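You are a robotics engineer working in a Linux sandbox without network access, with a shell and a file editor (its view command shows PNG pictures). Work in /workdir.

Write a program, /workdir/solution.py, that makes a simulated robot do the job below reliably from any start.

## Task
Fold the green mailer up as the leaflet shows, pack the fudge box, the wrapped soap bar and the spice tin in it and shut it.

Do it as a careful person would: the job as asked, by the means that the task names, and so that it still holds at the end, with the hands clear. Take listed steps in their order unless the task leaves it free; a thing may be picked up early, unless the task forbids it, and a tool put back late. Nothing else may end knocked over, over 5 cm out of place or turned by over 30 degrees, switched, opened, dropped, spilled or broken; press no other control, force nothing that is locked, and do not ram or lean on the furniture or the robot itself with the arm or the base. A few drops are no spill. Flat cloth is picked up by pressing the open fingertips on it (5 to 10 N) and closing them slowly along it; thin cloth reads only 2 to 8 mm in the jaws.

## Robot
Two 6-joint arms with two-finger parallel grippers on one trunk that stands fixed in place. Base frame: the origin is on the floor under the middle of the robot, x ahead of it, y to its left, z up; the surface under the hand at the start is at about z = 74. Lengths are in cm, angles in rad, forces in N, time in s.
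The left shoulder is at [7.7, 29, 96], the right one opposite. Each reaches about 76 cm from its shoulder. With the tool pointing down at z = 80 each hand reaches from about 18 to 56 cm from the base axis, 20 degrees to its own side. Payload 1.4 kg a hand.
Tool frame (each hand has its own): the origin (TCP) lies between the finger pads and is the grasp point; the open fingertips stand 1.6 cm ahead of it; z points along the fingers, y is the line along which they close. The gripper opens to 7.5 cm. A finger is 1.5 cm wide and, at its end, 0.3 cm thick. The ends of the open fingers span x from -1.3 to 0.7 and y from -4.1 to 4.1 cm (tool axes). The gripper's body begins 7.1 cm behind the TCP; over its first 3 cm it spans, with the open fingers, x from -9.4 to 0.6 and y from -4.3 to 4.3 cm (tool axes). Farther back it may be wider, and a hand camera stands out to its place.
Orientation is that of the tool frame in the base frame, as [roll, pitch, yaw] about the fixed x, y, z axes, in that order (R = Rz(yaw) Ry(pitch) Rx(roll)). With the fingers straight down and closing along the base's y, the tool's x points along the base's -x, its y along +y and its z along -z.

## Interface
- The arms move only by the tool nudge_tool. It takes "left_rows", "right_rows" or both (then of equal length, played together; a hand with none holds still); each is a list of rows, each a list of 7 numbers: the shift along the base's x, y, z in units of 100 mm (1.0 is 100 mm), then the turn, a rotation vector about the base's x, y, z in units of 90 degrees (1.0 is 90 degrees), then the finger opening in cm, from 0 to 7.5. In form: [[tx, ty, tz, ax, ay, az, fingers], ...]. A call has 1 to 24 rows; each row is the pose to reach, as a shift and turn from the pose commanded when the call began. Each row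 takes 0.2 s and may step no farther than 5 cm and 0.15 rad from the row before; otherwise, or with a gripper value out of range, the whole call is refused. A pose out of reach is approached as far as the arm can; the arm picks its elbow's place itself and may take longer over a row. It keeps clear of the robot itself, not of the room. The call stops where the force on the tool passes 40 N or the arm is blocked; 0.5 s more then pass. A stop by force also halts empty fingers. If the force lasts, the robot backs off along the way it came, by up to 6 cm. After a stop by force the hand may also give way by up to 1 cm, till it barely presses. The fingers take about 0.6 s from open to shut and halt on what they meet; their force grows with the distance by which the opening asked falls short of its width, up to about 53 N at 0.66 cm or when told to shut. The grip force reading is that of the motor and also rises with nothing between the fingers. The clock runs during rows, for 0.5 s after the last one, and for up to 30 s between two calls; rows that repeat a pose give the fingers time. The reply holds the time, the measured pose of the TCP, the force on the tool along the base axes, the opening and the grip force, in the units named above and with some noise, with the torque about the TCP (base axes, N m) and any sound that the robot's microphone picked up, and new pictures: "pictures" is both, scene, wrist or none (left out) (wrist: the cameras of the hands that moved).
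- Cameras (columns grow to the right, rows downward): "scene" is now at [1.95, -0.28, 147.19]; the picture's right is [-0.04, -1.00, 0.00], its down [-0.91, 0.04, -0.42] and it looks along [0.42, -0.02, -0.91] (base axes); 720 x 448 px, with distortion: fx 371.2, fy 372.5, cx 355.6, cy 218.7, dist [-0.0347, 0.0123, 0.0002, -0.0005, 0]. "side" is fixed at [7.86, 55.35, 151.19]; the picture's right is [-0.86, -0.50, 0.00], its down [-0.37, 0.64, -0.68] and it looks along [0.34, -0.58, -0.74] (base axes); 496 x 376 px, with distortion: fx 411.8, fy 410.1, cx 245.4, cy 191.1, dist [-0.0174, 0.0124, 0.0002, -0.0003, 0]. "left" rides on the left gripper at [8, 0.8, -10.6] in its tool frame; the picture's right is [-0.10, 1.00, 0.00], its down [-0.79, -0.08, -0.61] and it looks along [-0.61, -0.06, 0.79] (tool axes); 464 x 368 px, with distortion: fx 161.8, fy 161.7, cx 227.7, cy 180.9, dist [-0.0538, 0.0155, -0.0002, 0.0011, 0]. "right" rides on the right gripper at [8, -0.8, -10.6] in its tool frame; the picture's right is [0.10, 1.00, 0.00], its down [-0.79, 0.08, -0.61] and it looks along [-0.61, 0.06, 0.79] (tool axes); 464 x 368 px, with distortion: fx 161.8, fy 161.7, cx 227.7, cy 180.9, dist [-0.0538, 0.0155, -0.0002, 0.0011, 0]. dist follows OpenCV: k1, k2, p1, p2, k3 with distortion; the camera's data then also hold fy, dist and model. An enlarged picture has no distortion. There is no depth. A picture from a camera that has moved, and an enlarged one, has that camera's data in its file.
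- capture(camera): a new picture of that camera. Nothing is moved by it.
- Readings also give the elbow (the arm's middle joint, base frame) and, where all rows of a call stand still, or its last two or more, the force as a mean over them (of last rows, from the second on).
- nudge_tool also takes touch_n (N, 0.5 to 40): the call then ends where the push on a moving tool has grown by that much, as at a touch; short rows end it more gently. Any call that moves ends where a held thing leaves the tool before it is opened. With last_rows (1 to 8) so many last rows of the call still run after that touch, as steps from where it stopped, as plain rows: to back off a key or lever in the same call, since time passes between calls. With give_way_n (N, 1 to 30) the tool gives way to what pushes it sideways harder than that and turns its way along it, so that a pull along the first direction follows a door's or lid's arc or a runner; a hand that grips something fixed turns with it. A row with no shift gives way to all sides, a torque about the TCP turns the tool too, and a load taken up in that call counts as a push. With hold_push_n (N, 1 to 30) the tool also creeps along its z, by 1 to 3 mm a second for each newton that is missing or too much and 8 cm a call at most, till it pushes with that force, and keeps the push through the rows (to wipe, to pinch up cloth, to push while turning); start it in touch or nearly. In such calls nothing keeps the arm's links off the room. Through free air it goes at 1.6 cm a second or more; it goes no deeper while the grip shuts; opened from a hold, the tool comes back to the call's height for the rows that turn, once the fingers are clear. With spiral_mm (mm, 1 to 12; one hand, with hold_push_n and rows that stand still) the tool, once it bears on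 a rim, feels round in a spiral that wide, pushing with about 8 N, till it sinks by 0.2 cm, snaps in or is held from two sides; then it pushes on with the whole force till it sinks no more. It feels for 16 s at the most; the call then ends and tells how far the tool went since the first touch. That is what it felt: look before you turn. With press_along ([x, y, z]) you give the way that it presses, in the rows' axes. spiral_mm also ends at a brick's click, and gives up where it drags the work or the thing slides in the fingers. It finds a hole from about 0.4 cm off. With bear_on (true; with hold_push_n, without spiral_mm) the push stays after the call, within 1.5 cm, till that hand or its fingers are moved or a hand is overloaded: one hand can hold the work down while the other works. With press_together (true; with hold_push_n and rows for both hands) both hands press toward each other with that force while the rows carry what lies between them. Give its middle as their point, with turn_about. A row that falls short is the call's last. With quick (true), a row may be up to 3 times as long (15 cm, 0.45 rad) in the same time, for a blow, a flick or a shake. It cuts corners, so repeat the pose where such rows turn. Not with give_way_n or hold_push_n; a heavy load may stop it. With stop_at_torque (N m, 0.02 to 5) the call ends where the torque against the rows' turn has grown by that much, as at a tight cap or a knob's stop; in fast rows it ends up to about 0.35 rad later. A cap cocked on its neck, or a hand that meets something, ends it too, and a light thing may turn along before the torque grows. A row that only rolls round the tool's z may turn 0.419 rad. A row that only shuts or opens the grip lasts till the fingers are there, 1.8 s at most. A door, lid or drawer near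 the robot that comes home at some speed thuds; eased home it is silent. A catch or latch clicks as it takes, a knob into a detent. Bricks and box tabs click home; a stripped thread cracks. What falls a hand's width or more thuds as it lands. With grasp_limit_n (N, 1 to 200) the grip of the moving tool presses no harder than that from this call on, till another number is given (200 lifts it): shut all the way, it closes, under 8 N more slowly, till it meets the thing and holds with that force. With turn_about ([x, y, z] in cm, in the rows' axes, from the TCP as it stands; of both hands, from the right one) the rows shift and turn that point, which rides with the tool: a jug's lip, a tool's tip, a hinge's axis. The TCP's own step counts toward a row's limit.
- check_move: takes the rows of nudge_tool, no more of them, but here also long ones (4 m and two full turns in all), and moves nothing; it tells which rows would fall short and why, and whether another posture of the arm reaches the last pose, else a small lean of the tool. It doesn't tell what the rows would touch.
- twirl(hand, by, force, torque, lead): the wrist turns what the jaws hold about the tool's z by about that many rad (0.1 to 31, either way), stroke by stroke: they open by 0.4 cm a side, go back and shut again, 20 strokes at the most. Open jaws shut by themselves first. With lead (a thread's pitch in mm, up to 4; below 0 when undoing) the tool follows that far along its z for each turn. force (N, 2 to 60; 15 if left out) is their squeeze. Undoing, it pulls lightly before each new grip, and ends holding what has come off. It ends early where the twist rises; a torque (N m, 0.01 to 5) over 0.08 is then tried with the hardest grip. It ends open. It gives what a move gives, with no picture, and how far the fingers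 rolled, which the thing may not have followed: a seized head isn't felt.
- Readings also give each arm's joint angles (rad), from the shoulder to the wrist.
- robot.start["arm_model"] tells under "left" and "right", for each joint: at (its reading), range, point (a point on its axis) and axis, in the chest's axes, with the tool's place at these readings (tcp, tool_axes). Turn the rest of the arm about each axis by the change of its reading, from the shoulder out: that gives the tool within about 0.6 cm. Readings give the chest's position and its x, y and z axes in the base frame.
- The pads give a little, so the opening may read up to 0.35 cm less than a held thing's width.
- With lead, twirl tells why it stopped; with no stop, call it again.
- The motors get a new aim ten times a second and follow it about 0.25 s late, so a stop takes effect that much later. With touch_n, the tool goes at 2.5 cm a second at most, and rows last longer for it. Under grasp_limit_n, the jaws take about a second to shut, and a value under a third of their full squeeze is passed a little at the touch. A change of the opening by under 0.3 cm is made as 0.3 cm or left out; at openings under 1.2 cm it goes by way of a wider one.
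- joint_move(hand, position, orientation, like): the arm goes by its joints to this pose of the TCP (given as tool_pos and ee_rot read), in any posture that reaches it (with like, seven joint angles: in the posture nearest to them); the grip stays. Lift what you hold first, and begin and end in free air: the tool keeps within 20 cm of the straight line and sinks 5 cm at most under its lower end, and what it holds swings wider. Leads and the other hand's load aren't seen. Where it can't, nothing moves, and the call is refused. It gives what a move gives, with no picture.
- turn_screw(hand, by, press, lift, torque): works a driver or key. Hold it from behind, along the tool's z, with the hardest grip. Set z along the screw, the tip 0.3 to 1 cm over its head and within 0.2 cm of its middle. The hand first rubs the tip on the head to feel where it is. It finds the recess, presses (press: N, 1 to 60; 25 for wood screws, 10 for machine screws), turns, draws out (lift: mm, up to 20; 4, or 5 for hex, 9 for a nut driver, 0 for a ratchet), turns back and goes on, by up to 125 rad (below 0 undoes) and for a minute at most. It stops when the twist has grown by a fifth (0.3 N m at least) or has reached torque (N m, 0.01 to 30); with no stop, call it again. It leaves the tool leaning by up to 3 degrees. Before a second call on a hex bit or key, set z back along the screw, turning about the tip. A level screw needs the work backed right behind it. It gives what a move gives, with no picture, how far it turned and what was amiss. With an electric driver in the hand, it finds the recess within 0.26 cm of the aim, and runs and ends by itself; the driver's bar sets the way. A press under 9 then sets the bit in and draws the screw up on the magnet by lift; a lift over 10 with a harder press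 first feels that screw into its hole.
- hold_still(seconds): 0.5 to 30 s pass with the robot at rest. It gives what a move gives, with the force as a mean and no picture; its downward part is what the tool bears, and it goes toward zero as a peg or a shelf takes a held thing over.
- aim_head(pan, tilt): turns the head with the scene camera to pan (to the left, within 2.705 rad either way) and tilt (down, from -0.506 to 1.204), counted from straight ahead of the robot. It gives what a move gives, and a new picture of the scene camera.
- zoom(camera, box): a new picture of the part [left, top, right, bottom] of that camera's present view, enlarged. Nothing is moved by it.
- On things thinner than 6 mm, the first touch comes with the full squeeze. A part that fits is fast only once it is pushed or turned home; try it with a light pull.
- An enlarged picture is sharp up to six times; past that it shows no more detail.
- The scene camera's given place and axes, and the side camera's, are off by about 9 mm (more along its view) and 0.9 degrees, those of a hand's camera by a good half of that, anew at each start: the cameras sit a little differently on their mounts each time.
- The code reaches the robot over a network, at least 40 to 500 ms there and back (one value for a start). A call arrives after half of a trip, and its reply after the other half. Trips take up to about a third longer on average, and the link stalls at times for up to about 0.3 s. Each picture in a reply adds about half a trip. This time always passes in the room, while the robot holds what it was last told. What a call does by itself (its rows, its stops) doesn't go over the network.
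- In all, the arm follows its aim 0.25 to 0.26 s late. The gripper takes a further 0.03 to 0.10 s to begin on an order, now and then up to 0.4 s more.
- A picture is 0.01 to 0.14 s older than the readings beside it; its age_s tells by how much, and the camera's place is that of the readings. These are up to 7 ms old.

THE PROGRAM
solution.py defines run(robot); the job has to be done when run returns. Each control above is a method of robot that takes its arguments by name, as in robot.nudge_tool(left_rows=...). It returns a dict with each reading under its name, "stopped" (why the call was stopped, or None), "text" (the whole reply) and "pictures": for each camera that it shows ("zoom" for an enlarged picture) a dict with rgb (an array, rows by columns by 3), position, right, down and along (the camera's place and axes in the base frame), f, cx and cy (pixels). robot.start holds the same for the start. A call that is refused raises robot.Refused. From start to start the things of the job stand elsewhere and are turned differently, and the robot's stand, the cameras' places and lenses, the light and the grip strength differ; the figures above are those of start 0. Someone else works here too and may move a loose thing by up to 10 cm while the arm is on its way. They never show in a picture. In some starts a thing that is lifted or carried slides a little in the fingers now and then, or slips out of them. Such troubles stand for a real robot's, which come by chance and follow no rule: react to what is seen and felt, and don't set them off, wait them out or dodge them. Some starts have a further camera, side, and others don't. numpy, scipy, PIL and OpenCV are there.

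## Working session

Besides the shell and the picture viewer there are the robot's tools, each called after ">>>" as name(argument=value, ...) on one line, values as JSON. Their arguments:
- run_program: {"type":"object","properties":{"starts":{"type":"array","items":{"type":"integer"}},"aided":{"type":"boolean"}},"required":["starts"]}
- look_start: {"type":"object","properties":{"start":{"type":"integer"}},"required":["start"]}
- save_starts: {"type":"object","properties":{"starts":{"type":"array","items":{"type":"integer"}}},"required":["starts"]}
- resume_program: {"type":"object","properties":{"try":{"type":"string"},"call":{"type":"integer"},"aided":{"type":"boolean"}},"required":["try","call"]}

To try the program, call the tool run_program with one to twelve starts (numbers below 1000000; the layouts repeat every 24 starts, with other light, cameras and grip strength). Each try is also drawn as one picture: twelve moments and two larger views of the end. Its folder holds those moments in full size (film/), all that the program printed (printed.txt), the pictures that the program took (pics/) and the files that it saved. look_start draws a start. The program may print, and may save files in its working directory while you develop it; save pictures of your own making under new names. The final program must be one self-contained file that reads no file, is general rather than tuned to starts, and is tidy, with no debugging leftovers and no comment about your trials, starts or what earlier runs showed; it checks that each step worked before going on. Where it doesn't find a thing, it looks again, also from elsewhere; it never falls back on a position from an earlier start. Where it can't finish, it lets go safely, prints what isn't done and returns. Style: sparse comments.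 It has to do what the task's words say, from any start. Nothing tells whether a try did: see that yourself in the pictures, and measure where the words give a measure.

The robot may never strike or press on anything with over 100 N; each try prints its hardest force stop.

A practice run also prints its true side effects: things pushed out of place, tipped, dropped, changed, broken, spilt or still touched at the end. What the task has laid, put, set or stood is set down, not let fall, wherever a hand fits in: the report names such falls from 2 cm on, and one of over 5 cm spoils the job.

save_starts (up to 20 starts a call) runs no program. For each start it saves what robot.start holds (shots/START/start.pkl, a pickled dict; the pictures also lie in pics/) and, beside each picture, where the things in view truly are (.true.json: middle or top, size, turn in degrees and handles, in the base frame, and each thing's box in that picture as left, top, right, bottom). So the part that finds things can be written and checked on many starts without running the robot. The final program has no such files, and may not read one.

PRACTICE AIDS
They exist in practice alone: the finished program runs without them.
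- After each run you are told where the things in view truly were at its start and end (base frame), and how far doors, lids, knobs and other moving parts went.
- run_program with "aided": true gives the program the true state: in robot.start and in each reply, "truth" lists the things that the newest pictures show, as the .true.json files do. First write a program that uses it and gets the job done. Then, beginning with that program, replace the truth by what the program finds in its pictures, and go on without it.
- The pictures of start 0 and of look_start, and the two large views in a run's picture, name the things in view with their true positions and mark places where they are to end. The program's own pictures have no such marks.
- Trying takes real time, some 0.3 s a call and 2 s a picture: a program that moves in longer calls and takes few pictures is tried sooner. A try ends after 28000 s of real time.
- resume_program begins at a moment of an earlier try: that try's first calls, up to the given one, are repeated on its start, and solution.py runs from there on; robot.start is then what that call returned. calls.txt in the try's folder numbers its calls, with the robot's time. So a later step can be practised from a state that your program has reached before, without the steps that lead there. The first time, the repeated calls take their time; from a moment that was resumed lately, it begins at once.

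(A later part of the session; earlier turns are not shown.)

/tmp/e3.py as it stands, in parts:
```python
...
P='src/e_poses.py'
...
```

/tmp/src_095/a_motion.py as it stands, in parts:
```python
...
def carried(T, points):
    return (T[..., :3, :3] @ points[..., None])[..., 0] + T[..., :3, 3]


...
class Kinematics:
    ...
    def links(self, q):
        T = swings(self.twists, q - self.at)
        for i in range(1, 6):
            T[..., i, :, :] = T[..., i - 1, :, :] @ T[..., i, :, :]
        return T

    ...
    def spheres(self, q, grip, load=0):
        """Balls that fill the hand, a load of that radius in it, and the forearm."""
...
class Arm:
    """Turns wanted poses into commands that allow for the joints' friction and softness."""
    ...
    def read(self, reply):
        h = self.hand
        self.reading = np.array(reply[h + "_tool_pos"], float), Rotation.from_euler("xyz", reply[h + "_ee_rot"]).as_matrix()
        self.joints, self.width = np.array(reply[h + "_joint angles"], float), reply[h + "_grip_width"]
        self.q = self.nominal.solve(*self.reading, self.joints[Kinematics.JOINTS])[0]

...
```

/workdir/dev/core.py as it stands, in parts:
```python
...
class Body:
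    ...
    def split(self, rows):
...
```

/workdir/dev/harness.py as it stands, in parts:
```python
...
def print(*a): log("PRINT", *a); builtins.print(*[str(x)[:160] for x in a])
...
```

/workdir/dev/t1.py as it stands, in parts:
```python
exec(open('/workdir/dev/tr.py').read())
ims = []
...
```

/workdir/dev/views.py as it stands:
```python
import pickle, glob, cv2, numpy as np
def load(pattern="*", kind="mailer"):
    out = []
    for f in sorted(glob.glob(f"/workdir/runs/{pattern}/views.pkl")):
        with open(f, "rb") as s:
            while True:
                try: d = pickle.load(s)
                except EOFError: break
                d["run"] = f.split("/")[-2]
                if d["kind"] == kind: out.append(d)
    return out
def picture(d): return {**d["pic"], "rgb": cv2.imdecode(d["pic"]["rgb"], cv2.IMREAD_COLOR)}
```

>>> run_program(starts=[19], aided=true)

```text
start 19: the program ran to its end; ended at 30 s after 138 calls; force stops 0; side effects: none; picture: runs/106_start19/film.png
truly, at the start (base frame, cm): green mailer middle [33.0, -4.0, 74.1], turned -139.0 degrees; fudge box middle [23.1, -40.1, 75.0], turned -81.0 degrees; green mailer inside top [33.3, -4.3, 74.3], turned -139.0 degrees; wrapped soap bar middle [40.0, -38.9, 75.0], turned -72.0 degrees; spice tin middle [32.2, 24.7, 75.0], turned -75.0 degrees; green mailer front wall middle [27.3, 2.6, 74.1], turned to 0.0 degrees (shut 90.0, open 0.0); green mailer right lid wing middle [36.1, -24.2, 74.1], turned to 0.0 degrees (shut 90.0, open 0.0); green mailer right back ear middle [29.6, -18.3, 74.1], turned to 0.0 degrees (shut 90.0, open 0.0); green mailer left front ear middle [36.4, 10.3, 74.1], turned to -0.0 degrees (shut 90.0, open 0.0); green mailer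 right front ear middle [18.3, -5.4, 74.1], turned to -0.0 degrees (shut 90.0, open 0.0); green mailer right wall top middle [20.7, -14.7, 74.1], turned to 0.0 degrees (shut 90.0, open 0.0); green mailer right outer wall middle [23.3, -12.4, 74.1], turned to -0.0 degrees (shut 90.0, open 0.0); green mailer right inner wall middle [18.2, -16.8, 74.1], turned to 0.0 degrees (shut 90.0, open 0.0); green mailer left outer wall middle [42.8, 4.5, 74.1], turned to -0.0 degrees (shut 90.0, open 0.0); green mailer lid middle [44.3, -17.0, 74.1], turned to -0.0 degrees (shut 90.0, open 0.0); green mailer back wall middle [38.7, -10.6, 74.1], turned to -0.0 degrees (shut 90.0, open 0.0)
truly, at the end (base frame, cm): green mailer middle [33.0, -4.0, 74.1], turned -139.0 degrees; fudge box middle [23.1, -40.1, 75.0], turned -81.0 degrees; green mailer inside top [33.3, -4.3, 74.3], turned -139.0 degrees; wrapped soap bar middle [40.0, -38.9, 75.0], turned -72.0 degrees; spice tin middle [32.2, 24.7, 75.0], turned -75.0 degrees; green mailer right lid wing middle [36.1, -24.2, 74.1], turned to 0.0 degrees (shut 90.0, open 0.0); green mailer right back ear middle [29.6, -18.3, 74.1], turned to 0.0 degrees (shut 90.0, open 0.0); green mailer right inner wall middle [18.2, -16.8, 74.1], turned to 0.0 degrees (shut 90.0, open 0.0); green mailer right wall top middle [20.7, -14.7, 74.1], turned to 0.0 degrees (shut 90.0, open 0.0); green mailer right outer wall middle [23.3, -12.4, 74.1], turned to -0.0 degrees (shut 90.0, open 0.0); green mailer tuck flap middle [49.7, -23.2, 74.1], turned to -0.0 degrees (shut 90.0, open 0.0); green mailer lid middle [44.3, -17.0, 74.1], turned to -0.0 degrees (shut 90.0, open 0.0); green mailer left front ear middle [36.4, 10.3, 74.1], turned to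 -0.0 degrees (shut 90.0, open 0.0); green mailer back wall middle [38.7, -10.6, 74.1], turned to -0.0 degrees (shut 90.0, open 0.0); napkin middle [57.2, -58.3, 76.7], its own corners [[61.1, -58.1, 74.6], [65.0, -64.4, 76.5], [48.7, -71.2, 74.6], [49.4, -46.4, 78.4]], 36% lying open; green mailer right front ear middle [18.3, -5.4, 74.1], turned to -0.0 degrees (shut 90.0, open 0.0)
truly, parts that move: green mailer front wall turns from 90 (shut) to 0 (open) degrees: 0 at the start, 0 to 0 on the way, 0 at the end; green mailer right lid wing turns from 90 (shut) to 0 (open) degrees: 0 at the start, 0 to 0 on the way, 0 at the end; green mailer right back ear turns from 90 (shut) to 0 (open) degrees: 0 at the start, 0 to 0 on the way, 0 at the end; green mailer left front ear turns from 90 (shut) to 0 (open) degrees: -0 at the start, -0 to -0 on the way, -0 at the end; green mailer right front ear turns from 90 (shut) to 0 (open) degrees: -0 at the start, -0 to -0 on the way, -0 at the end; green mailer right wall top turns from 90 (shut) to 0 (open) degrees: 0 at the start, 0 to 0 on the way, 0 at the end; green mailer right outer wall turns from 90 (shut) to 0 (open) degrees: -0 at the start, -0 to -0 on the way, -0 at the end; green mailer right inner wall turns from 90 (shut) to 0 (open) degrees: 0 at the start, 0 to 0 on the way, 0 at the end
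```

```bash
cd /workdir && cat > /tmp/t2.py <<'EOF'
exec(open('/workdir/dev/tr.py').read())
out = pickle.load(open("/workdir/runs/106_start19/probe.pkl","rb"))
start = pickle.load(open("/workdir/shots/19/start.pkl", "rb")); kin = Arm("right", start).kin
seen=set()
for o in out:
    if o[5]:
        k=re.sub(r"[\d.]+","N",o[5])[:200]
        if k not in seen and len(seen)<4: seen.add(k); print(o[:3], o[5][:260])
def code(o):
    if o[5] is None: return "-"
    t=o[5]
    last=[l for l in re.split(r"(?=row \d)",t) if l.startswith("row 4")]
    return "." if not last else "B" if "body" in last[0] else "x"
for x in (15,18,21,24,28):
    print(x, *["".join(code(o) for o in out if o[0]==x and o[1]==y) for y in (-18,-26,-34,-42,-50)])
for o in out:
    if o[0] in (21,24) and o[1] in (-26,-42) and o[5]:
        c,r=kin.spheres(o[3],7.5); n=len(r)-10
        i=np.argmin(c[:n,0]-r[:n]); print(o[:3], code(o), c[i], r[i], "q", o[3])
EOF
python3 /tmp/t2.py
```

```text
(15, -18, 150) right hand would fall short: row 3, 4 (row 3: the arm would meet the robot's body; short by 4.5 cm and 0.175 rad; no clear posture reaches the last pose from here)
(15, -50, 30) every row is in reach
(15, -50, 90) right hand would fall short: row 4 (row 4: the arm would meet the robot's body; short by 3.7 cm and 0.0 rad; no clear posture reaches the last pose from here; it does with the tool turned by [0.0, 0.471, -0.209] rad about the base axes)
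(15, -50, 120) right hand would fall short: row 4 (row 4: the arm would meet the robot's body; short by 7.1 cm and 0.0 rad; no clear posture reaches the last pose from here; it does with the tool turned by [0.454, 0.262, 0.0] rad about the base axes)
15 -----..---.. ----.------- --------.--- -..---..---- -..xxx..----
18 -----..--xx- ----.----x-- ---x----.--- --xx--..---- -..xxx..----
21 ----xxx.x.x- ----xx--x.-- ---.x--xx--- --x...xxx--- -...xx..----
24 ----xxxxx..- ---.xx.xx.-- ---.x..x..-- --..xxx..--- -...xx..----
28 ----.xxx...- ---..xxx..-- ---..xxx..-- --...xx..--- --...x...---
(21, -26, 120) x [ 14.  -13.9  83.2] 2.5 q [0.5 0.  2.8 0.3 2.  1.6]
(21, -26, 150) x [  8.9 -19.   83.2] 2.5 q [ 0.5 -0.1  3.   0.   1.9  1. ]
(21, -26, 240) x [ 14.  -38.1  83.2] 2.5 q [ 0.  -0.1  3.   0.   1.2 -1. ]
(21, -26, 270) . [ 16.  -30.2  84.2] 1.7 q [-0.   0.   2.8  0.3  1.2 -1.6]
(21, -42, 60) x [ 15.4 -41.8  87.3] 1.7 q [-0.5  0.2  2.7  0.3  2.   1.6]
(21, -42, 90) . [ 16.  -37.8  84.2] 1.7 q [-0.5  0.   2.8  0.1  1.9  1. ]
(21, -42, 120) . [ 14.  -29.9  83.3] 2.5 q [-0.6 -0.   2.9 -0.1  1.8  0.4]
(21, -42, 150) . [  8.9 -35.   83.3] 2.5 q [-0.7 -0.   3.  -0.2  1.5 -0.2]
(21, -42, 180) x [  7.  -42.   83.2] 2.5 q [-0.8  0.   2.9 -0.   1.3 -0.8]
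(21, -42, 210) x [  8.9 -49.   83.2] 2.5 q [-0.9  0.1  2.7  0.2  1.2 -1.4]
(21, -42, 240) x [ 14.  -54.1  83.3] 2.5 q [-0.9  0.2  2.6  0.5  1.2 -2. ]
(24, -26, 90) . [ 19.  -21.9  84.3] 1.7 q [0.4 0.2 2.6 0.5 2.  2. ]
(24, -26, 120) x [ 17.  -13.9  83.2] 2.5 q [0.4 0.1 2.8 0.2 2.  1.5]
(24, -26, 150) x [ 11.9 -19.   83.2] 2.5 q [ 0.4 -0.   2.9 -0.   1.9  0.9]
(24, -26, 180) . [ 10.  -26.   83.3] 2.5 q [ 0.3 -0.1  3.  -0.2  1.7  0.3]
(24, -26, 210) x [ 11.9 -33.   83.3] 2.5 q [ 0.1 -0.1  3.  -0.2  1.4 -0.4]
(24, -26, 240) x [ 17.  -38.1  83.2] 2.5 q [ 0.   0.   2.9  0.   1.2 -1. ]
(24, -26, 270) . [ 19.  -23.4  87.3] 1.7 q [-0.   0.1  2.7  0.3  1.2 -1.6]
(24, -42, 60) . [ 18.4 -41.8  87.3] 1.7 q [-0.4  0.2  2.6  0.4  2.   1.7]
(24, -42, 90) . [ 19.  -44.6  87.3] 1.7 q [-0.4  0.1  2.7  0.1  2.   1.1]
(24, -42, 120) x [ 17.  -29.9  83.2] 2.5 q [-0.5  0.1  2.8 -0.1  1.8  0.5]
(24, -42, 150) x [ 11.9 -35.   83.2] 2.5 q [-0.6  0.   2.9 -0.2  1.5 -0.1]
(24, -42, 180) x [ 10.  -42.   83.2] 2.5 q [-0.7  0.1  2.8 -0.1  1.3 -0.7]
(24, -42, 210) . [ 11.9 -49.   83.2] 2.5 q [-0.8  0.2  2.7  0.2  1.2 -1.3]
(24, -42, 240) . [ 17.  -54.1  83.3] 2.5 q [-0.8  0.3  2.5  0.5  1.2 -1.8]
```

```bash
cd /workdir && cat > /tmp/t2.py <<'EOF'
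exec(open('/workdir/dev/tr.py').read())
out = pickle.load(open("/workdir/runs/106_start19/probe.pkl","rb"))
start = pickle.load(open("/workdir/shots/19/start.pkl", "rb")); kin = Arm("right", start).kin
np.set_printoptions(precision=2); print(kin.low,kin.high)
def code(o):
    if o[5] is None: return "-"
    t=o[5]
    return "." if "every row" in t else "B" if "body" in t else "x"
for x in (15,18,21,24,28):
    print(x, *["".join(code(o) for o in out if o[0]==x and o[1]==y) for y in (-18,-26,-34,-42,-50)])
np.set_printoptions(precision=1)
for o in out:
    if o[0] in (21,24,28) and o[1] in (-34,-42,-50) and o[5] and o[2] in (60,90,120,240,270):
        T=kin.links(o[3]); P=carried(T,kin.point)
        print(o[:3], code(o), re.findall(r"short by [\d.]+",o[5]), "elbow",P[2],"wrist",P[3], "q", o[3])
print(re.sub(r"\s+"," ",[o[5] for o in out if code(o)=="x"][0]) if any(code(o)=="x" for o in out) else "")
EOF
python3 /tmp/t2.py
```

```text
[-2.58 -1.54  0.03 -1.54  0.03 -2.06] [3.02 2.06 3.05 1.54 3.11 2.06]
15 -----BB---BB ----B------- --------B--- -BB---BB---- -..BBB..----
18 -----BB--BB- ----B----B-- ---B----B--- --BB--BB---- -..BBB..----
21 ----BBBBB.B- ----BB--B.-- ---.B--BB--- --B.BBBBB--- -...BB..----
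24 ----BBBBB..- ---.BBBBB.-- ---.BBBB..-- --..BBB..--- -...BB..----
28 ----.BBB...- ---..BBB..-- ---..BBB..-- --...BB..--- --...B...---
(21, -34, 90) . [] elbow [  8.5 -30.  122.4] wrist [ 21.  -29.9 100.5] q [0.  0.  2.8 0.3 2.  1.6]
(21, -34, 120) B ['short by 3.9'] elbow [  4.8 -30.  122.2] wrist [ 17.3 -30.4 100.3] q [-0.  -0.1  3.   0.   1.9  1. ]
(21, -34, 240) B ['short by 4.4'] elbow [  8.2 -31.3 122.4] wrist [ 19.  -37.5 100.5] q [-0.5  0.   2.8  0.3  1.2 -1.6]
(21, -42, 60) B ['short by 0.9'] elbow [ 11.5 -32.8 122.1] wrist [ 23.2 -38.6 100.5] q [-0.5  0.2  2.7  0.3  2.   1.6]
(21, -42, 90) . [] elbow [  8.9 -31.5 122.4] wrist [ 19.7 -37.2 100.3] q [-0.5  0.   2.8  0.1  1.9  1. ]
(21, -42, 120) B ['short by 4.6'] elbow [  7.1 -30.7 122.4] wrist [ 16.7 -37.  100. ] q [-0.6 -0.   2.9 -0.1  1.8  0.4]
(21, -42, 240) B ['short by 3.9'] elbow [ 11.1 -36.1 121.7] wrist [ 19.7 -46.4 100.4] q [-0.9  0.2  2.6  0.5  1.2 -2. ]
(21, -50, 60) . [] elbow [ 12.5 -36.3 121.5] wrist [ 22.4 -45.9 100.4] q [-0.8  0.3  2.5  0.2  2.   1.3]
(21, -50, 90) . [] elbow [ 10.8 -35.1 121.9] wrist [ 19.4 -44.3 100.1] q [-0.8  0.2  2.7 -0.   1.9  0.7]
(21, -50, 120) B ['short by 3.9'] elbow [  9.8 -34.8 122.1] wrist [ 17.1 -44.1  99.8] q [-0.9  0.2  2.7 -0.2  1.6  0.1]
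(24, -34, 90) . [] elbow [ 11.2 -30.  122.2] wrist [ 24.  -29.9 100.5] q [0.  0.1 2.7 0.3 2.  1.6]
(24, -34, 120) B ['short by 3.8'] elbow [  8.2 -30.1 122.4] wrist [ 20.3 -30.4 100.3] q [-0.   0.   2.9  0.   1.9  1. ]
(24, -34, 240) . [] elbow [ 10.2 -32.  122.3] wrist [ 21.7 -37.4 100.5] q [-0.4  0.1  2.8  0.2  1.2 -1.5]
(24, -34, 270) . [] elbow [ 13.1 -33.2 121.8] wrist [ 25.2 -38.6 100.4] q [-0.4  0.2  2.6  0.5  1.2 -2. ]
(24, -42, 60) . [] elbow [ 13.7 -33.3 121.6] wrist [ 26.4 -38.6 100.5] q [-0.4  0.2  2.6  0.4  2.   1.7]
(24, -42, 90) . [] elbow [ 11.2 -32.3 122.2] wrist [ 22.8 -37.4 100.4] q [-0.4  0.1  2.7  0.1  2.   1.1]
(24, -42, 120) B ['short by 3.8'] elbow [  9.3 -31.8 122.4] wrist [ 19.7 -37.3 100. ] q [-0.5  0.1  2.8 -0.1  1.8  0.5]
(24, -42, 240) . [] elbow [ 12.5 -36.3 121.4] wrist [ 22.6 -46.1 100.4] q [-0.8  0.3  2.5  0.5  1.2 -1.8]
(24, -50, 60) . [] elbow [ 14.2 -36.8 120.9] wrist [ 25.6 -46.1 100.5] q [-0.7  0.3  2.4  0.3  2.   1.4]
(24, -50, 90) . [] elbow [ 12.4 -35.7 121.6] wrist [ 22.4 -44.6 100.2] q [-0.7  0.3  2.6  0.   1.9  0.8]
(24, -50, 120) B ['short by 3.7'] elbow [ 11.3 -35.5 121.8] wrist [ 19.9 -44.4  99.9] q [-0.8  0.2  2.7 -0.1  1.7  0.2]
(28, -34, 90) . [] elbow [ 14.3 -30.  121.7] wrist [ 28.  -29.9 100.5] q [0.  0.2 2.6 0.3 2.  1.6]
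(28, -34, 120) . [] elbow [ 11.7 -30.1 122.1] wrist [ 24.3 -30.5 100.3] q [-0.   0.1  2.7  0.1  1.9  1. ]
(28, -34, 240) . [] elbow [ 13.  -32.6 121.8] wrist [ 25.5 -37.3 100.5] q [-0.4  0.2  2.6  0.2  1.2 -1.4]
(28, -34, 270) . [] elbow [ 15.5 -33.5 121.1] wrist [ 29.1 -38.4 100.4] q [-0.4  0.3  2.5  0.5  1.2 -2. ]
(28, -42, 60) . [] elbow [ 16.5 -33.7 120.8] wrist [ 30.6 -38.7 100.5] q [-0.3  0.4  2.4  0.5  2.   1.8]
(28, -42, 90) . [] elbow [ 14.1 -32.9 121.6] wrist [ 27.  -37.6 100.4] q [-0.3  0.3  2.6  0.2  2.   1.2]
(28, -42, 120) . [] elbow [ 12.2 -32.7 122. ] wrist [ 23.7 -37.5 100. ] q [-0.4  0.2  2.7 -0.1  1.8  0.6]
(28, -42, 240) . [] elbow [ 14.6 -36.7 120.9] wrist [ 26.3 -45.8 100.5] q [-0.7  0.3  2.4  0.4  1.2 -1.7]
(28, -50, 60) . [] elbow [ 16.7 -37.3 120. ] wrist [ 29.8 -46.3 100.5] q [-0.6  0.4  2.3  0.4  2.   1.5]
(28, -50, 90) . [] elbow [ 14.8 -36.4 120.9] wrist [ 26.5 -44.8 100.2] q [-0.6  0.3  2.4  0.1  1.9  0.9]
(28, -50, 120) . [] elbow [ 13.4 -36.2 121.3] wrist [ 23.8 -44.7  99.9] q [-0.7  0.3  2.5 -0.1  1.7  0.3]
(28, -50, 240) . [] elbow [ 15.7 -41.4 119. ] wrist [ 26.7 -54.3 100.4] q [-0.9  0.5  2.1  0.6  1.2 -1.9]
```

```bash
cd /workdir; wc -l src/*.py; cat src/a_motion.py
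```

```text
  328 src/a_motion.py
  166 src/b_model.py
  256 src/c_vision.py
  137 src/c_watch.py
  114 src/d_eyes.py
  178 src/e_poses.py
  697 src/f_job.py
 1876 total
"""Folds the green mailer, packs the fudge, the soap and the tin in it, and shuts it."""
import copy
import re
from contextlib import suppress

import cv2
import numpy as np
from scipy import ndimage
from scipy.optimize import least_squares
from scipy.spatial.transform import Rotation

HANDS = ("left", "right")
SIDE = {"left": -1, "right": 1}
OTHER = {"left": "right", "right": "left"}
TABLE = 74.0
rad, ramp, norm = np.radians, np.interp, np.linalg.norm


class Stopped(Exception):
    """A move was cut short."""


class Stuck(Exception):
    """A step could not be done."""


def vec(*values):
    return np.array(values, float)


def unit(v):
    return np.asarray(v, float) / norm(v)


def turned(vector):
    return cv2.Rodrigues(np.asarray(vector, float))[0]


def rotvec(R):
    return Rotation.from_matrix(R).as_rotvec()


def rot(axis, degrees):
    return turned(unit(axis) * rad(degrees))


def cos_sin(degrees):
    return np.cos(rad(degrees)), np.sin(rad(degrees))


def frame(z, x):
    z = unit(z)
    x = unit(x - z * (x @ z))
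    return np.stack([x, np.cross(z, x), z], 1)


def twist(point, axis):
    S = np.zeros((4, 4))
    S[:3, :3] = np.cross(np.eye(3), axis)
    S[:3, 3] = np.cross(point, axis)
    return S


def swings(twists, angles):
    a = np.asarray(angles)[..., None, None]
    return np.eye(4) + np.sin(a) * twists + (1 - np.cos(a)) * (twists @ twists)


def carried(T, points):
    return (T[..., :3, :3] @ points[..., None])[..., 0] + T[..., :3, 3]


X, Y, Z = np.eye(3)
TCP, TIP, PALM, CAMERA = vec(0, 0, 0), vec(0, 0, 1.6), vec(0.6, 0, -7.1), vec(8, 0, -11.7)


# ---------------------------------------------------------------- the arms

class Kinematics:
    JOINTS = [0, 1, 3, 4, 5, 6]

    def __init__(self, model, chest):
        self.at = np.array(model["at"])[self.JOINTS]
        self.low, self.high = np.array(model["range"])[self.JOINTS].T
        self.point = np.array(model["point"])[self.JOINTS] + chest
        self.axis = np.array([unit(model["axis"][i]) for i in self.JOINTS])
        self.tcp = np.array(model["tcp"]) + chest
        self.R = Rotation.from_matrix(np.array(model["tool_axes"]).T).as_matrix()
        self.twists = np.array([twist(p, a) for p, a in zip(self.point, self.axis)])

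    def corrected(self, offsets, shift, tilt):
        new, B, foot = copy.copy(self), turned([*tilt, 0]), self.point[0]
        new.at, new.axis, new.R = self.at - offsets, self.axis @ B.T, B @ self.R
        new.point, new.tcp = ((p - foot) @ B.T + foot + shift for p in (self.point, self.tcp))
        new.twists = np.array([twist(p, a) for p, a in zip(new.point, new.axis)])
        return new

    def links(self, q):
        T = swings(self.twists, q - self.at)
        for i in range(1, 6):
            T[..., i, :, :] = T[..., i - 1, :, :] @ T[..., i, :, :]
        return T

    def pose(self, q):
        T = self.links(q)[..., 5, :, :]
        return carried(T, self.tcp), T[..., :3, :3] @ self.R

    def jacobian(self, q, at=TCP):
        T = self.links(q)
        axes = (T[:, :3, :3] @ self.axis[..., None])[..., 0]
        return np.cross(axes, carried(T[5], self.tcp + self.R @ at) - carried(T, self.point)), axes

    def solve(self, p, R, q):
        low = np.maximum(self.low + 0.04, [-9, -9, 0.35, -9, -9, -9])
        for _ in range(50):
            pq, Rq = self.pose(q)
            miss = np.r_[p - pq, 20 * rotvec(R @ Rq.T)]
            if norm(miss) < 3e-3:
                break
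            levers, axes = self.jacobian(q)
            J = np.r_[levers.T, 20 * axes.T]
            step = J.T @ np.linalg.solve(J @ J.T + 0.5 * np.eye(6), miss)
            q = np.clip(q + step * min(1, 0.4 / (np.abs(step).max() + 1e-9)), low, self.high - 0.04)
        return q, norm(miss)

    def reach(self, goal):
        """The joint angles for a goal, sought from a middling posture, and by how much they miss it."""
        ahead = goal.p - 20 * goal.R[:, 2] - self.point[0]
        home = self.point[3] - self.point[0]
        pan = np.arctan2(np.cross(home, ahead) @ self.axis[0], home[:2] @ ahead[:2])
        seeds = [vec(self.at[0] + pan, 0.5, 1.7, 1.0, 1.57, roll) for roll in (0, -1.4, 1.4)]
        return min((self.solve(goal.p, goal.R, q) for q in seeds), key=lambda found: round(found[1], 2))

    def spheres(self, q, grip, load=0):
        """Balls that fill the hand, a load of that radius in it, and the forearm."""
        balls = [(0, 0, 0.5, load)] if load else []
        for z, back, thick in ((1.3, 0.9, 0.35), (0.2, 1.7, 0.5), (-1.2, 2.9, 0.75), (-2.6, 4.2, 1.1), (-4, 5.6, 1.6), (-5.6, 7.8, 2.3)):
            balls += [(x, side * (grip + thick) / 2, z, max(thick / 2, 0.4))
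                      for x in np.linspace(0.4 - back, 0.2, int(back / 1.7) + 2) for side in (-1, 1)]
        wide = max(5, grip / 2 + 2.7) - 1.5
        balls += [(x, y, -8.6, 1.7) for x in np.linspace(-8.1, -0.7, 5) for y in np.linspace(-wide, wide, 4)]
        balls += [(-4.4, 0, z, 3.2) for z in (-12, -14.5, -17)] + [(x, 0, -12.8, 0.9) for x in (0, 2, 4, 6)] + [(8.7, 0, -11.7, 2.5)]
        balls, T = np.array(balls), self.links(q)
        hand = (balls[:, :3] @ self.R.T + self.tcp) @ T[..., 5, :3, :3].swapaxes(-1, -2) + T[..., 5, None, :3, 3]
        mix = np.zeros((9, 6))
        mix[:6, 2], mix[:6, 3] = np.linspace(1, 0, 6), np.linspace(0, 1, 6)
        mix[6:, 3], mix[6:, 4], mix[6:, 5] = (0.5, 0, 0), (0.5, 1, 0), (0, 0, 1)
        motor = carried(T[..., 4:5, :, :], self.point[4] + 3.2 * self.axis[4] * np.sign(self.axis[4] @ (self.point[4] - self.point[5])))
        return np.concatenate([hand, mix @ carried(T, self.point), motor], -2), np.r_[balls[:, 3], [4.2] * 9, 3.6]


class Goal:
    """A pose of the TCP, a finger opening, and the force that the hand is to exert there."""

    def __init__(self, p, R, grip=None, force=(0, 0, 0), q=None):
        self.p, self.R, self.grip, self.force, self.q = np.asarray(p, float), R, grip, np.array(force, float), q

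    def shifted(self, by):
        return Goal(self.p + by, self.R, self.grip)

    def raised(self, by):
        return self.shifted(Z * by)

    def backed(self, by):
        return self.shifted(-self.R[:, 2] * by)

    def slack(self):
        return self.shifted(0)

    def pushing(self, force):
        return Goal(self.p, self.R, self.grip, self.force + force)

    def opened(self, grip):
        return Goal(self.p, self.R, grip, self.force)


class Arm:
    """Turns wanted poses into commands that allow for the joints' friction and softness."""
    FRICTION = vec(0.005, 0.017, 0.014, 0.018, 0.018, 0.015)
    STIFFNESS = vec(80, 80, 80, 10, 10, 10) * 100

    def __init__(self, hand, start):
        self.hand, self.contact = hand, TIP
        self.nominal = self.kin = Kinematics(start["arm_model"][hand], np.array(start["chest position"]))
        self.read(start)
        self.rebase()
        self.grip = 7.5

    def read(self, reply):
        h = self.hand
        self.reading = np.array(reply[h + "_tool_pos"], float), Rotation.from_euler("xyz", reply[h + "_ee_rot"]).as_matrix()
        self.joints, self.width = np.array(reply[h + "_joint angles"], float), reply[h + "_grip_width"]
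        self.q = self.nominal.solve(*self.reading, self.joints[Kinematics.JOINTS])[0]

    def rebase(self):
        self.sent, self.want, self.lead, self.force = self.reading, self.q, np.zeros(6), np.zeros(3)
        self.adrift = True

    def point(self, at=TIP):
        p, R = self.kin.pose(self.q)
        return p + R @ at

    @property
    def here(self):
        return Goal(*self.kin.pose(self.q), self.grip)

    @property
    def shortfall(self):
        p, R = self.kin.pose(self.want)
        return p + R @ TIP - self.point()

    @property
    def exerted(self):
        """The force that the fingertips exert, judged by how far they fall short."""
        levers = self.kin.jacobian(self.q, TIP)[0]
        return self.force + np.linalg.solve(levers.T / self.STIFFNESS @ levers, self.shortfall)

    def path(self, goal, speed):
        """Joint angles and forces, row by row, from the last command to the goal."""
        q, (p, R) = self.want, self.kin.pose(self.want)
        if goal.q is not None:
            probe = self.kin.pose(np.linspace(q, goal.q, 7))[0]
            n = int(max(norm(np.diff(probe, axis=0), axis=1).sum() / speed, np.abs(goal.q - q).max() / 0.1)) + 1
            qs = np.linspace(q, goal.q, n + 1)
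        else:
            turn = rotvec(goal.R @ R.T)
            n = int(max(norm(goal.p - p) / speed, norm(turn) / 0.08, norm(goal.force - self.force) / 4)) + 1
            qs = [q]
            for s in np.arange(1, n + 1) / n:
                qs.append(self.kin.solve(p + (goal.p - p) * s, turned(turn * s) @ R, qs[-1])[0])
        return np.c_[qs, np.linspace(self.force, goal.force, n + 1)]

    def command(self, q, force, grip):
        self.lead = np.clip(self.lead + (q - self.want) * 4, np.minimum(-self.FRICTION, self.lead),
                            np.maximum(self.FRICTION, self.lead))
        self.want, self.force, self.grip = q, force, grip
        aim = q + self.lead + self.kin.jacobian(q, self.contact)[0] @ force / self.STIFFNESS
        p, R = self.nominal.pose(np.clip(aim, self.kin.low + 0.01, self.kin.high - 0.01))
        x, _, z = p + R @ CAMERA
        return p + X * max(0, ramp(z, [94, 100], [19, 10]) - x), R, grip

    def correction(self):
        error = self.want - self.q
        held, way = self.nominal.solve(*self.sent, self.q)[0] - self.q, np.sign(error)
        self.lead = np.where(np.abs(error) > 0.002, way * np.clip(held * way, 0.85 * self.FRICTION, 0.05), held - error)
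        return self.command(self.want, self.force, self.grip)


class Body:
    def __init__(self, robot):
        self.robot, self.heard = robot, ""
        self.arm = {h: Arm(h, robot.start) for h in HANDS}

    def move(self, ways, speed=2.5, rest=0, **options):
        """Runs each hand through its goals; the hands reach their n-th goals together."""
        rows = {h: [] for h in ways}
        for i in range(max(map(len, ways.values()))):
            goals = {h: way[min(i, len(way) - 1)] for h, way in ways.items()}
            paths = {h: self.arm[h].path(goal, speed) for h, goal in goals.items()}
            n = max(map(len, paths.values())) - 1
            for h, path in paths.items():
                arm, grip = self.arm[h], goals[h].grip
                grips = np.linspace(arm.grip, arm.grip if grip is None else grip, n + 1)
                states = np.array([ramp(np.linspace(0, len(path) - 1, n + 1), range(len(path)), c) for c in path.T]).T
                rows[h] += [arm.command(state[:6], state[6:], g) for state, g in zip(states[1:], grips[1:])]
        self.play({h: seq + seq[-1:] * rest for h, seq in rows.items()}, **options)

    def settle(self, *hands):
        for _ in range(2):
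            off = [h for h in hands if norm(self.arm[h].shortfall) > 0.15]
            self.play({h: [self.arm[h].correction()] * 2 for h in off})

    def anchor(self, h):
        """A stop leaves the commanded pose only roughly known; a move by joints sets it outright."""
        arm, (p, R) = self.arm[h], self.arm[h].sent
        try:
            arm.read(self.robot.joint_move(hand=h, position=p.tolist(), like=arm.joints.tolist(),
                                           orientation=Rotation.from_matrix(R).as_euler("xyz").tolist()))
            arm.adrift = False
        except self.robot.Refused:
            pass

    def fingers(self, grips, rest=3, **options):
        for h, grip in grips.items():
            self.arm[h].grip = grip
        self.play({h: [self.arm[h].sent + (grip,)] * rest for h, grip in grips.items()}, **options)

    def play(self, rows, carrying=False, **options):
        """Plays rows of commanded poses. Unless the hand is carrying, card that leaves the fingers is no loss."""
        self.heard = ""
        while any(rows.values()):
            rows, args = self.shortened(rows), dict(options)
            for h, seq in rows.items():
                p0, R0 = self.arm[h].sent
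                args[h + "_rows"] = [[*map(float, (p - p0) / 10), *map(float, rotvec(R @ R0.T) / (np.pi / 2)), float(grip)]
                                     for p, R, grip in seq[:24]]
                self.arm[h].sent = seq[:24][-1][:2]
            reply = self.robot.nudge_tool(**args)
            self.heard += reply["text"]
            for arm in self.arm.values():
                arm.read(reply)
            played, lost = 24, re.search(r"stopped in row (\d+).*left the tool", reply["text"])
            short = [h for h in rows if h + " hand out of reach" in reply["text"]]
            if lost and not carrying:
                played, count = int(lost.group(1)) - 1, max(map(len, rows.values()))
                for h, arm in self.arm.items():
                    rows.setdefault(h, [arm.sent + (arm.grip,)] * count)
                    arm.sent, arm.adrift = arm.reading, True
            elif reply["stopped"] or short:
                for h in HANDS if reply["stopped"] else short:
                    self.arm[h].rebase()
                raise Stopped(reply["stopped"] or "out of reach")
            rows = {h: seq[played:] for h, seq in rows.items()}

    def shortened(self, rows):
        """The same rows, with more put in wherever a step would be too long."""
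        out, last = {h: [] for h in rows}, {h: self.arm[h].sent for h in rows}
        for step in zip(*rows.values()):
            step = dict(zip(rows, step))
            turn = {h: rotvec(step[h][1] @ last[h][1].T) for h in rows}
            n = 1 + int(max(max(norm(step[h][0] - last[h][0]) / 4.8, norm(turn[h]) / 0.145) for h in rows))
            for h, (p, R, grip) in step.items():
                p0, R0 = last[h]
                out[h] += [(p0 + (p - p0) * s, turned(turn[h] * s) @ R0, grip) for s in np.arange(1, n + 1) / n]
                last[h] = (p, R)
        return out
```

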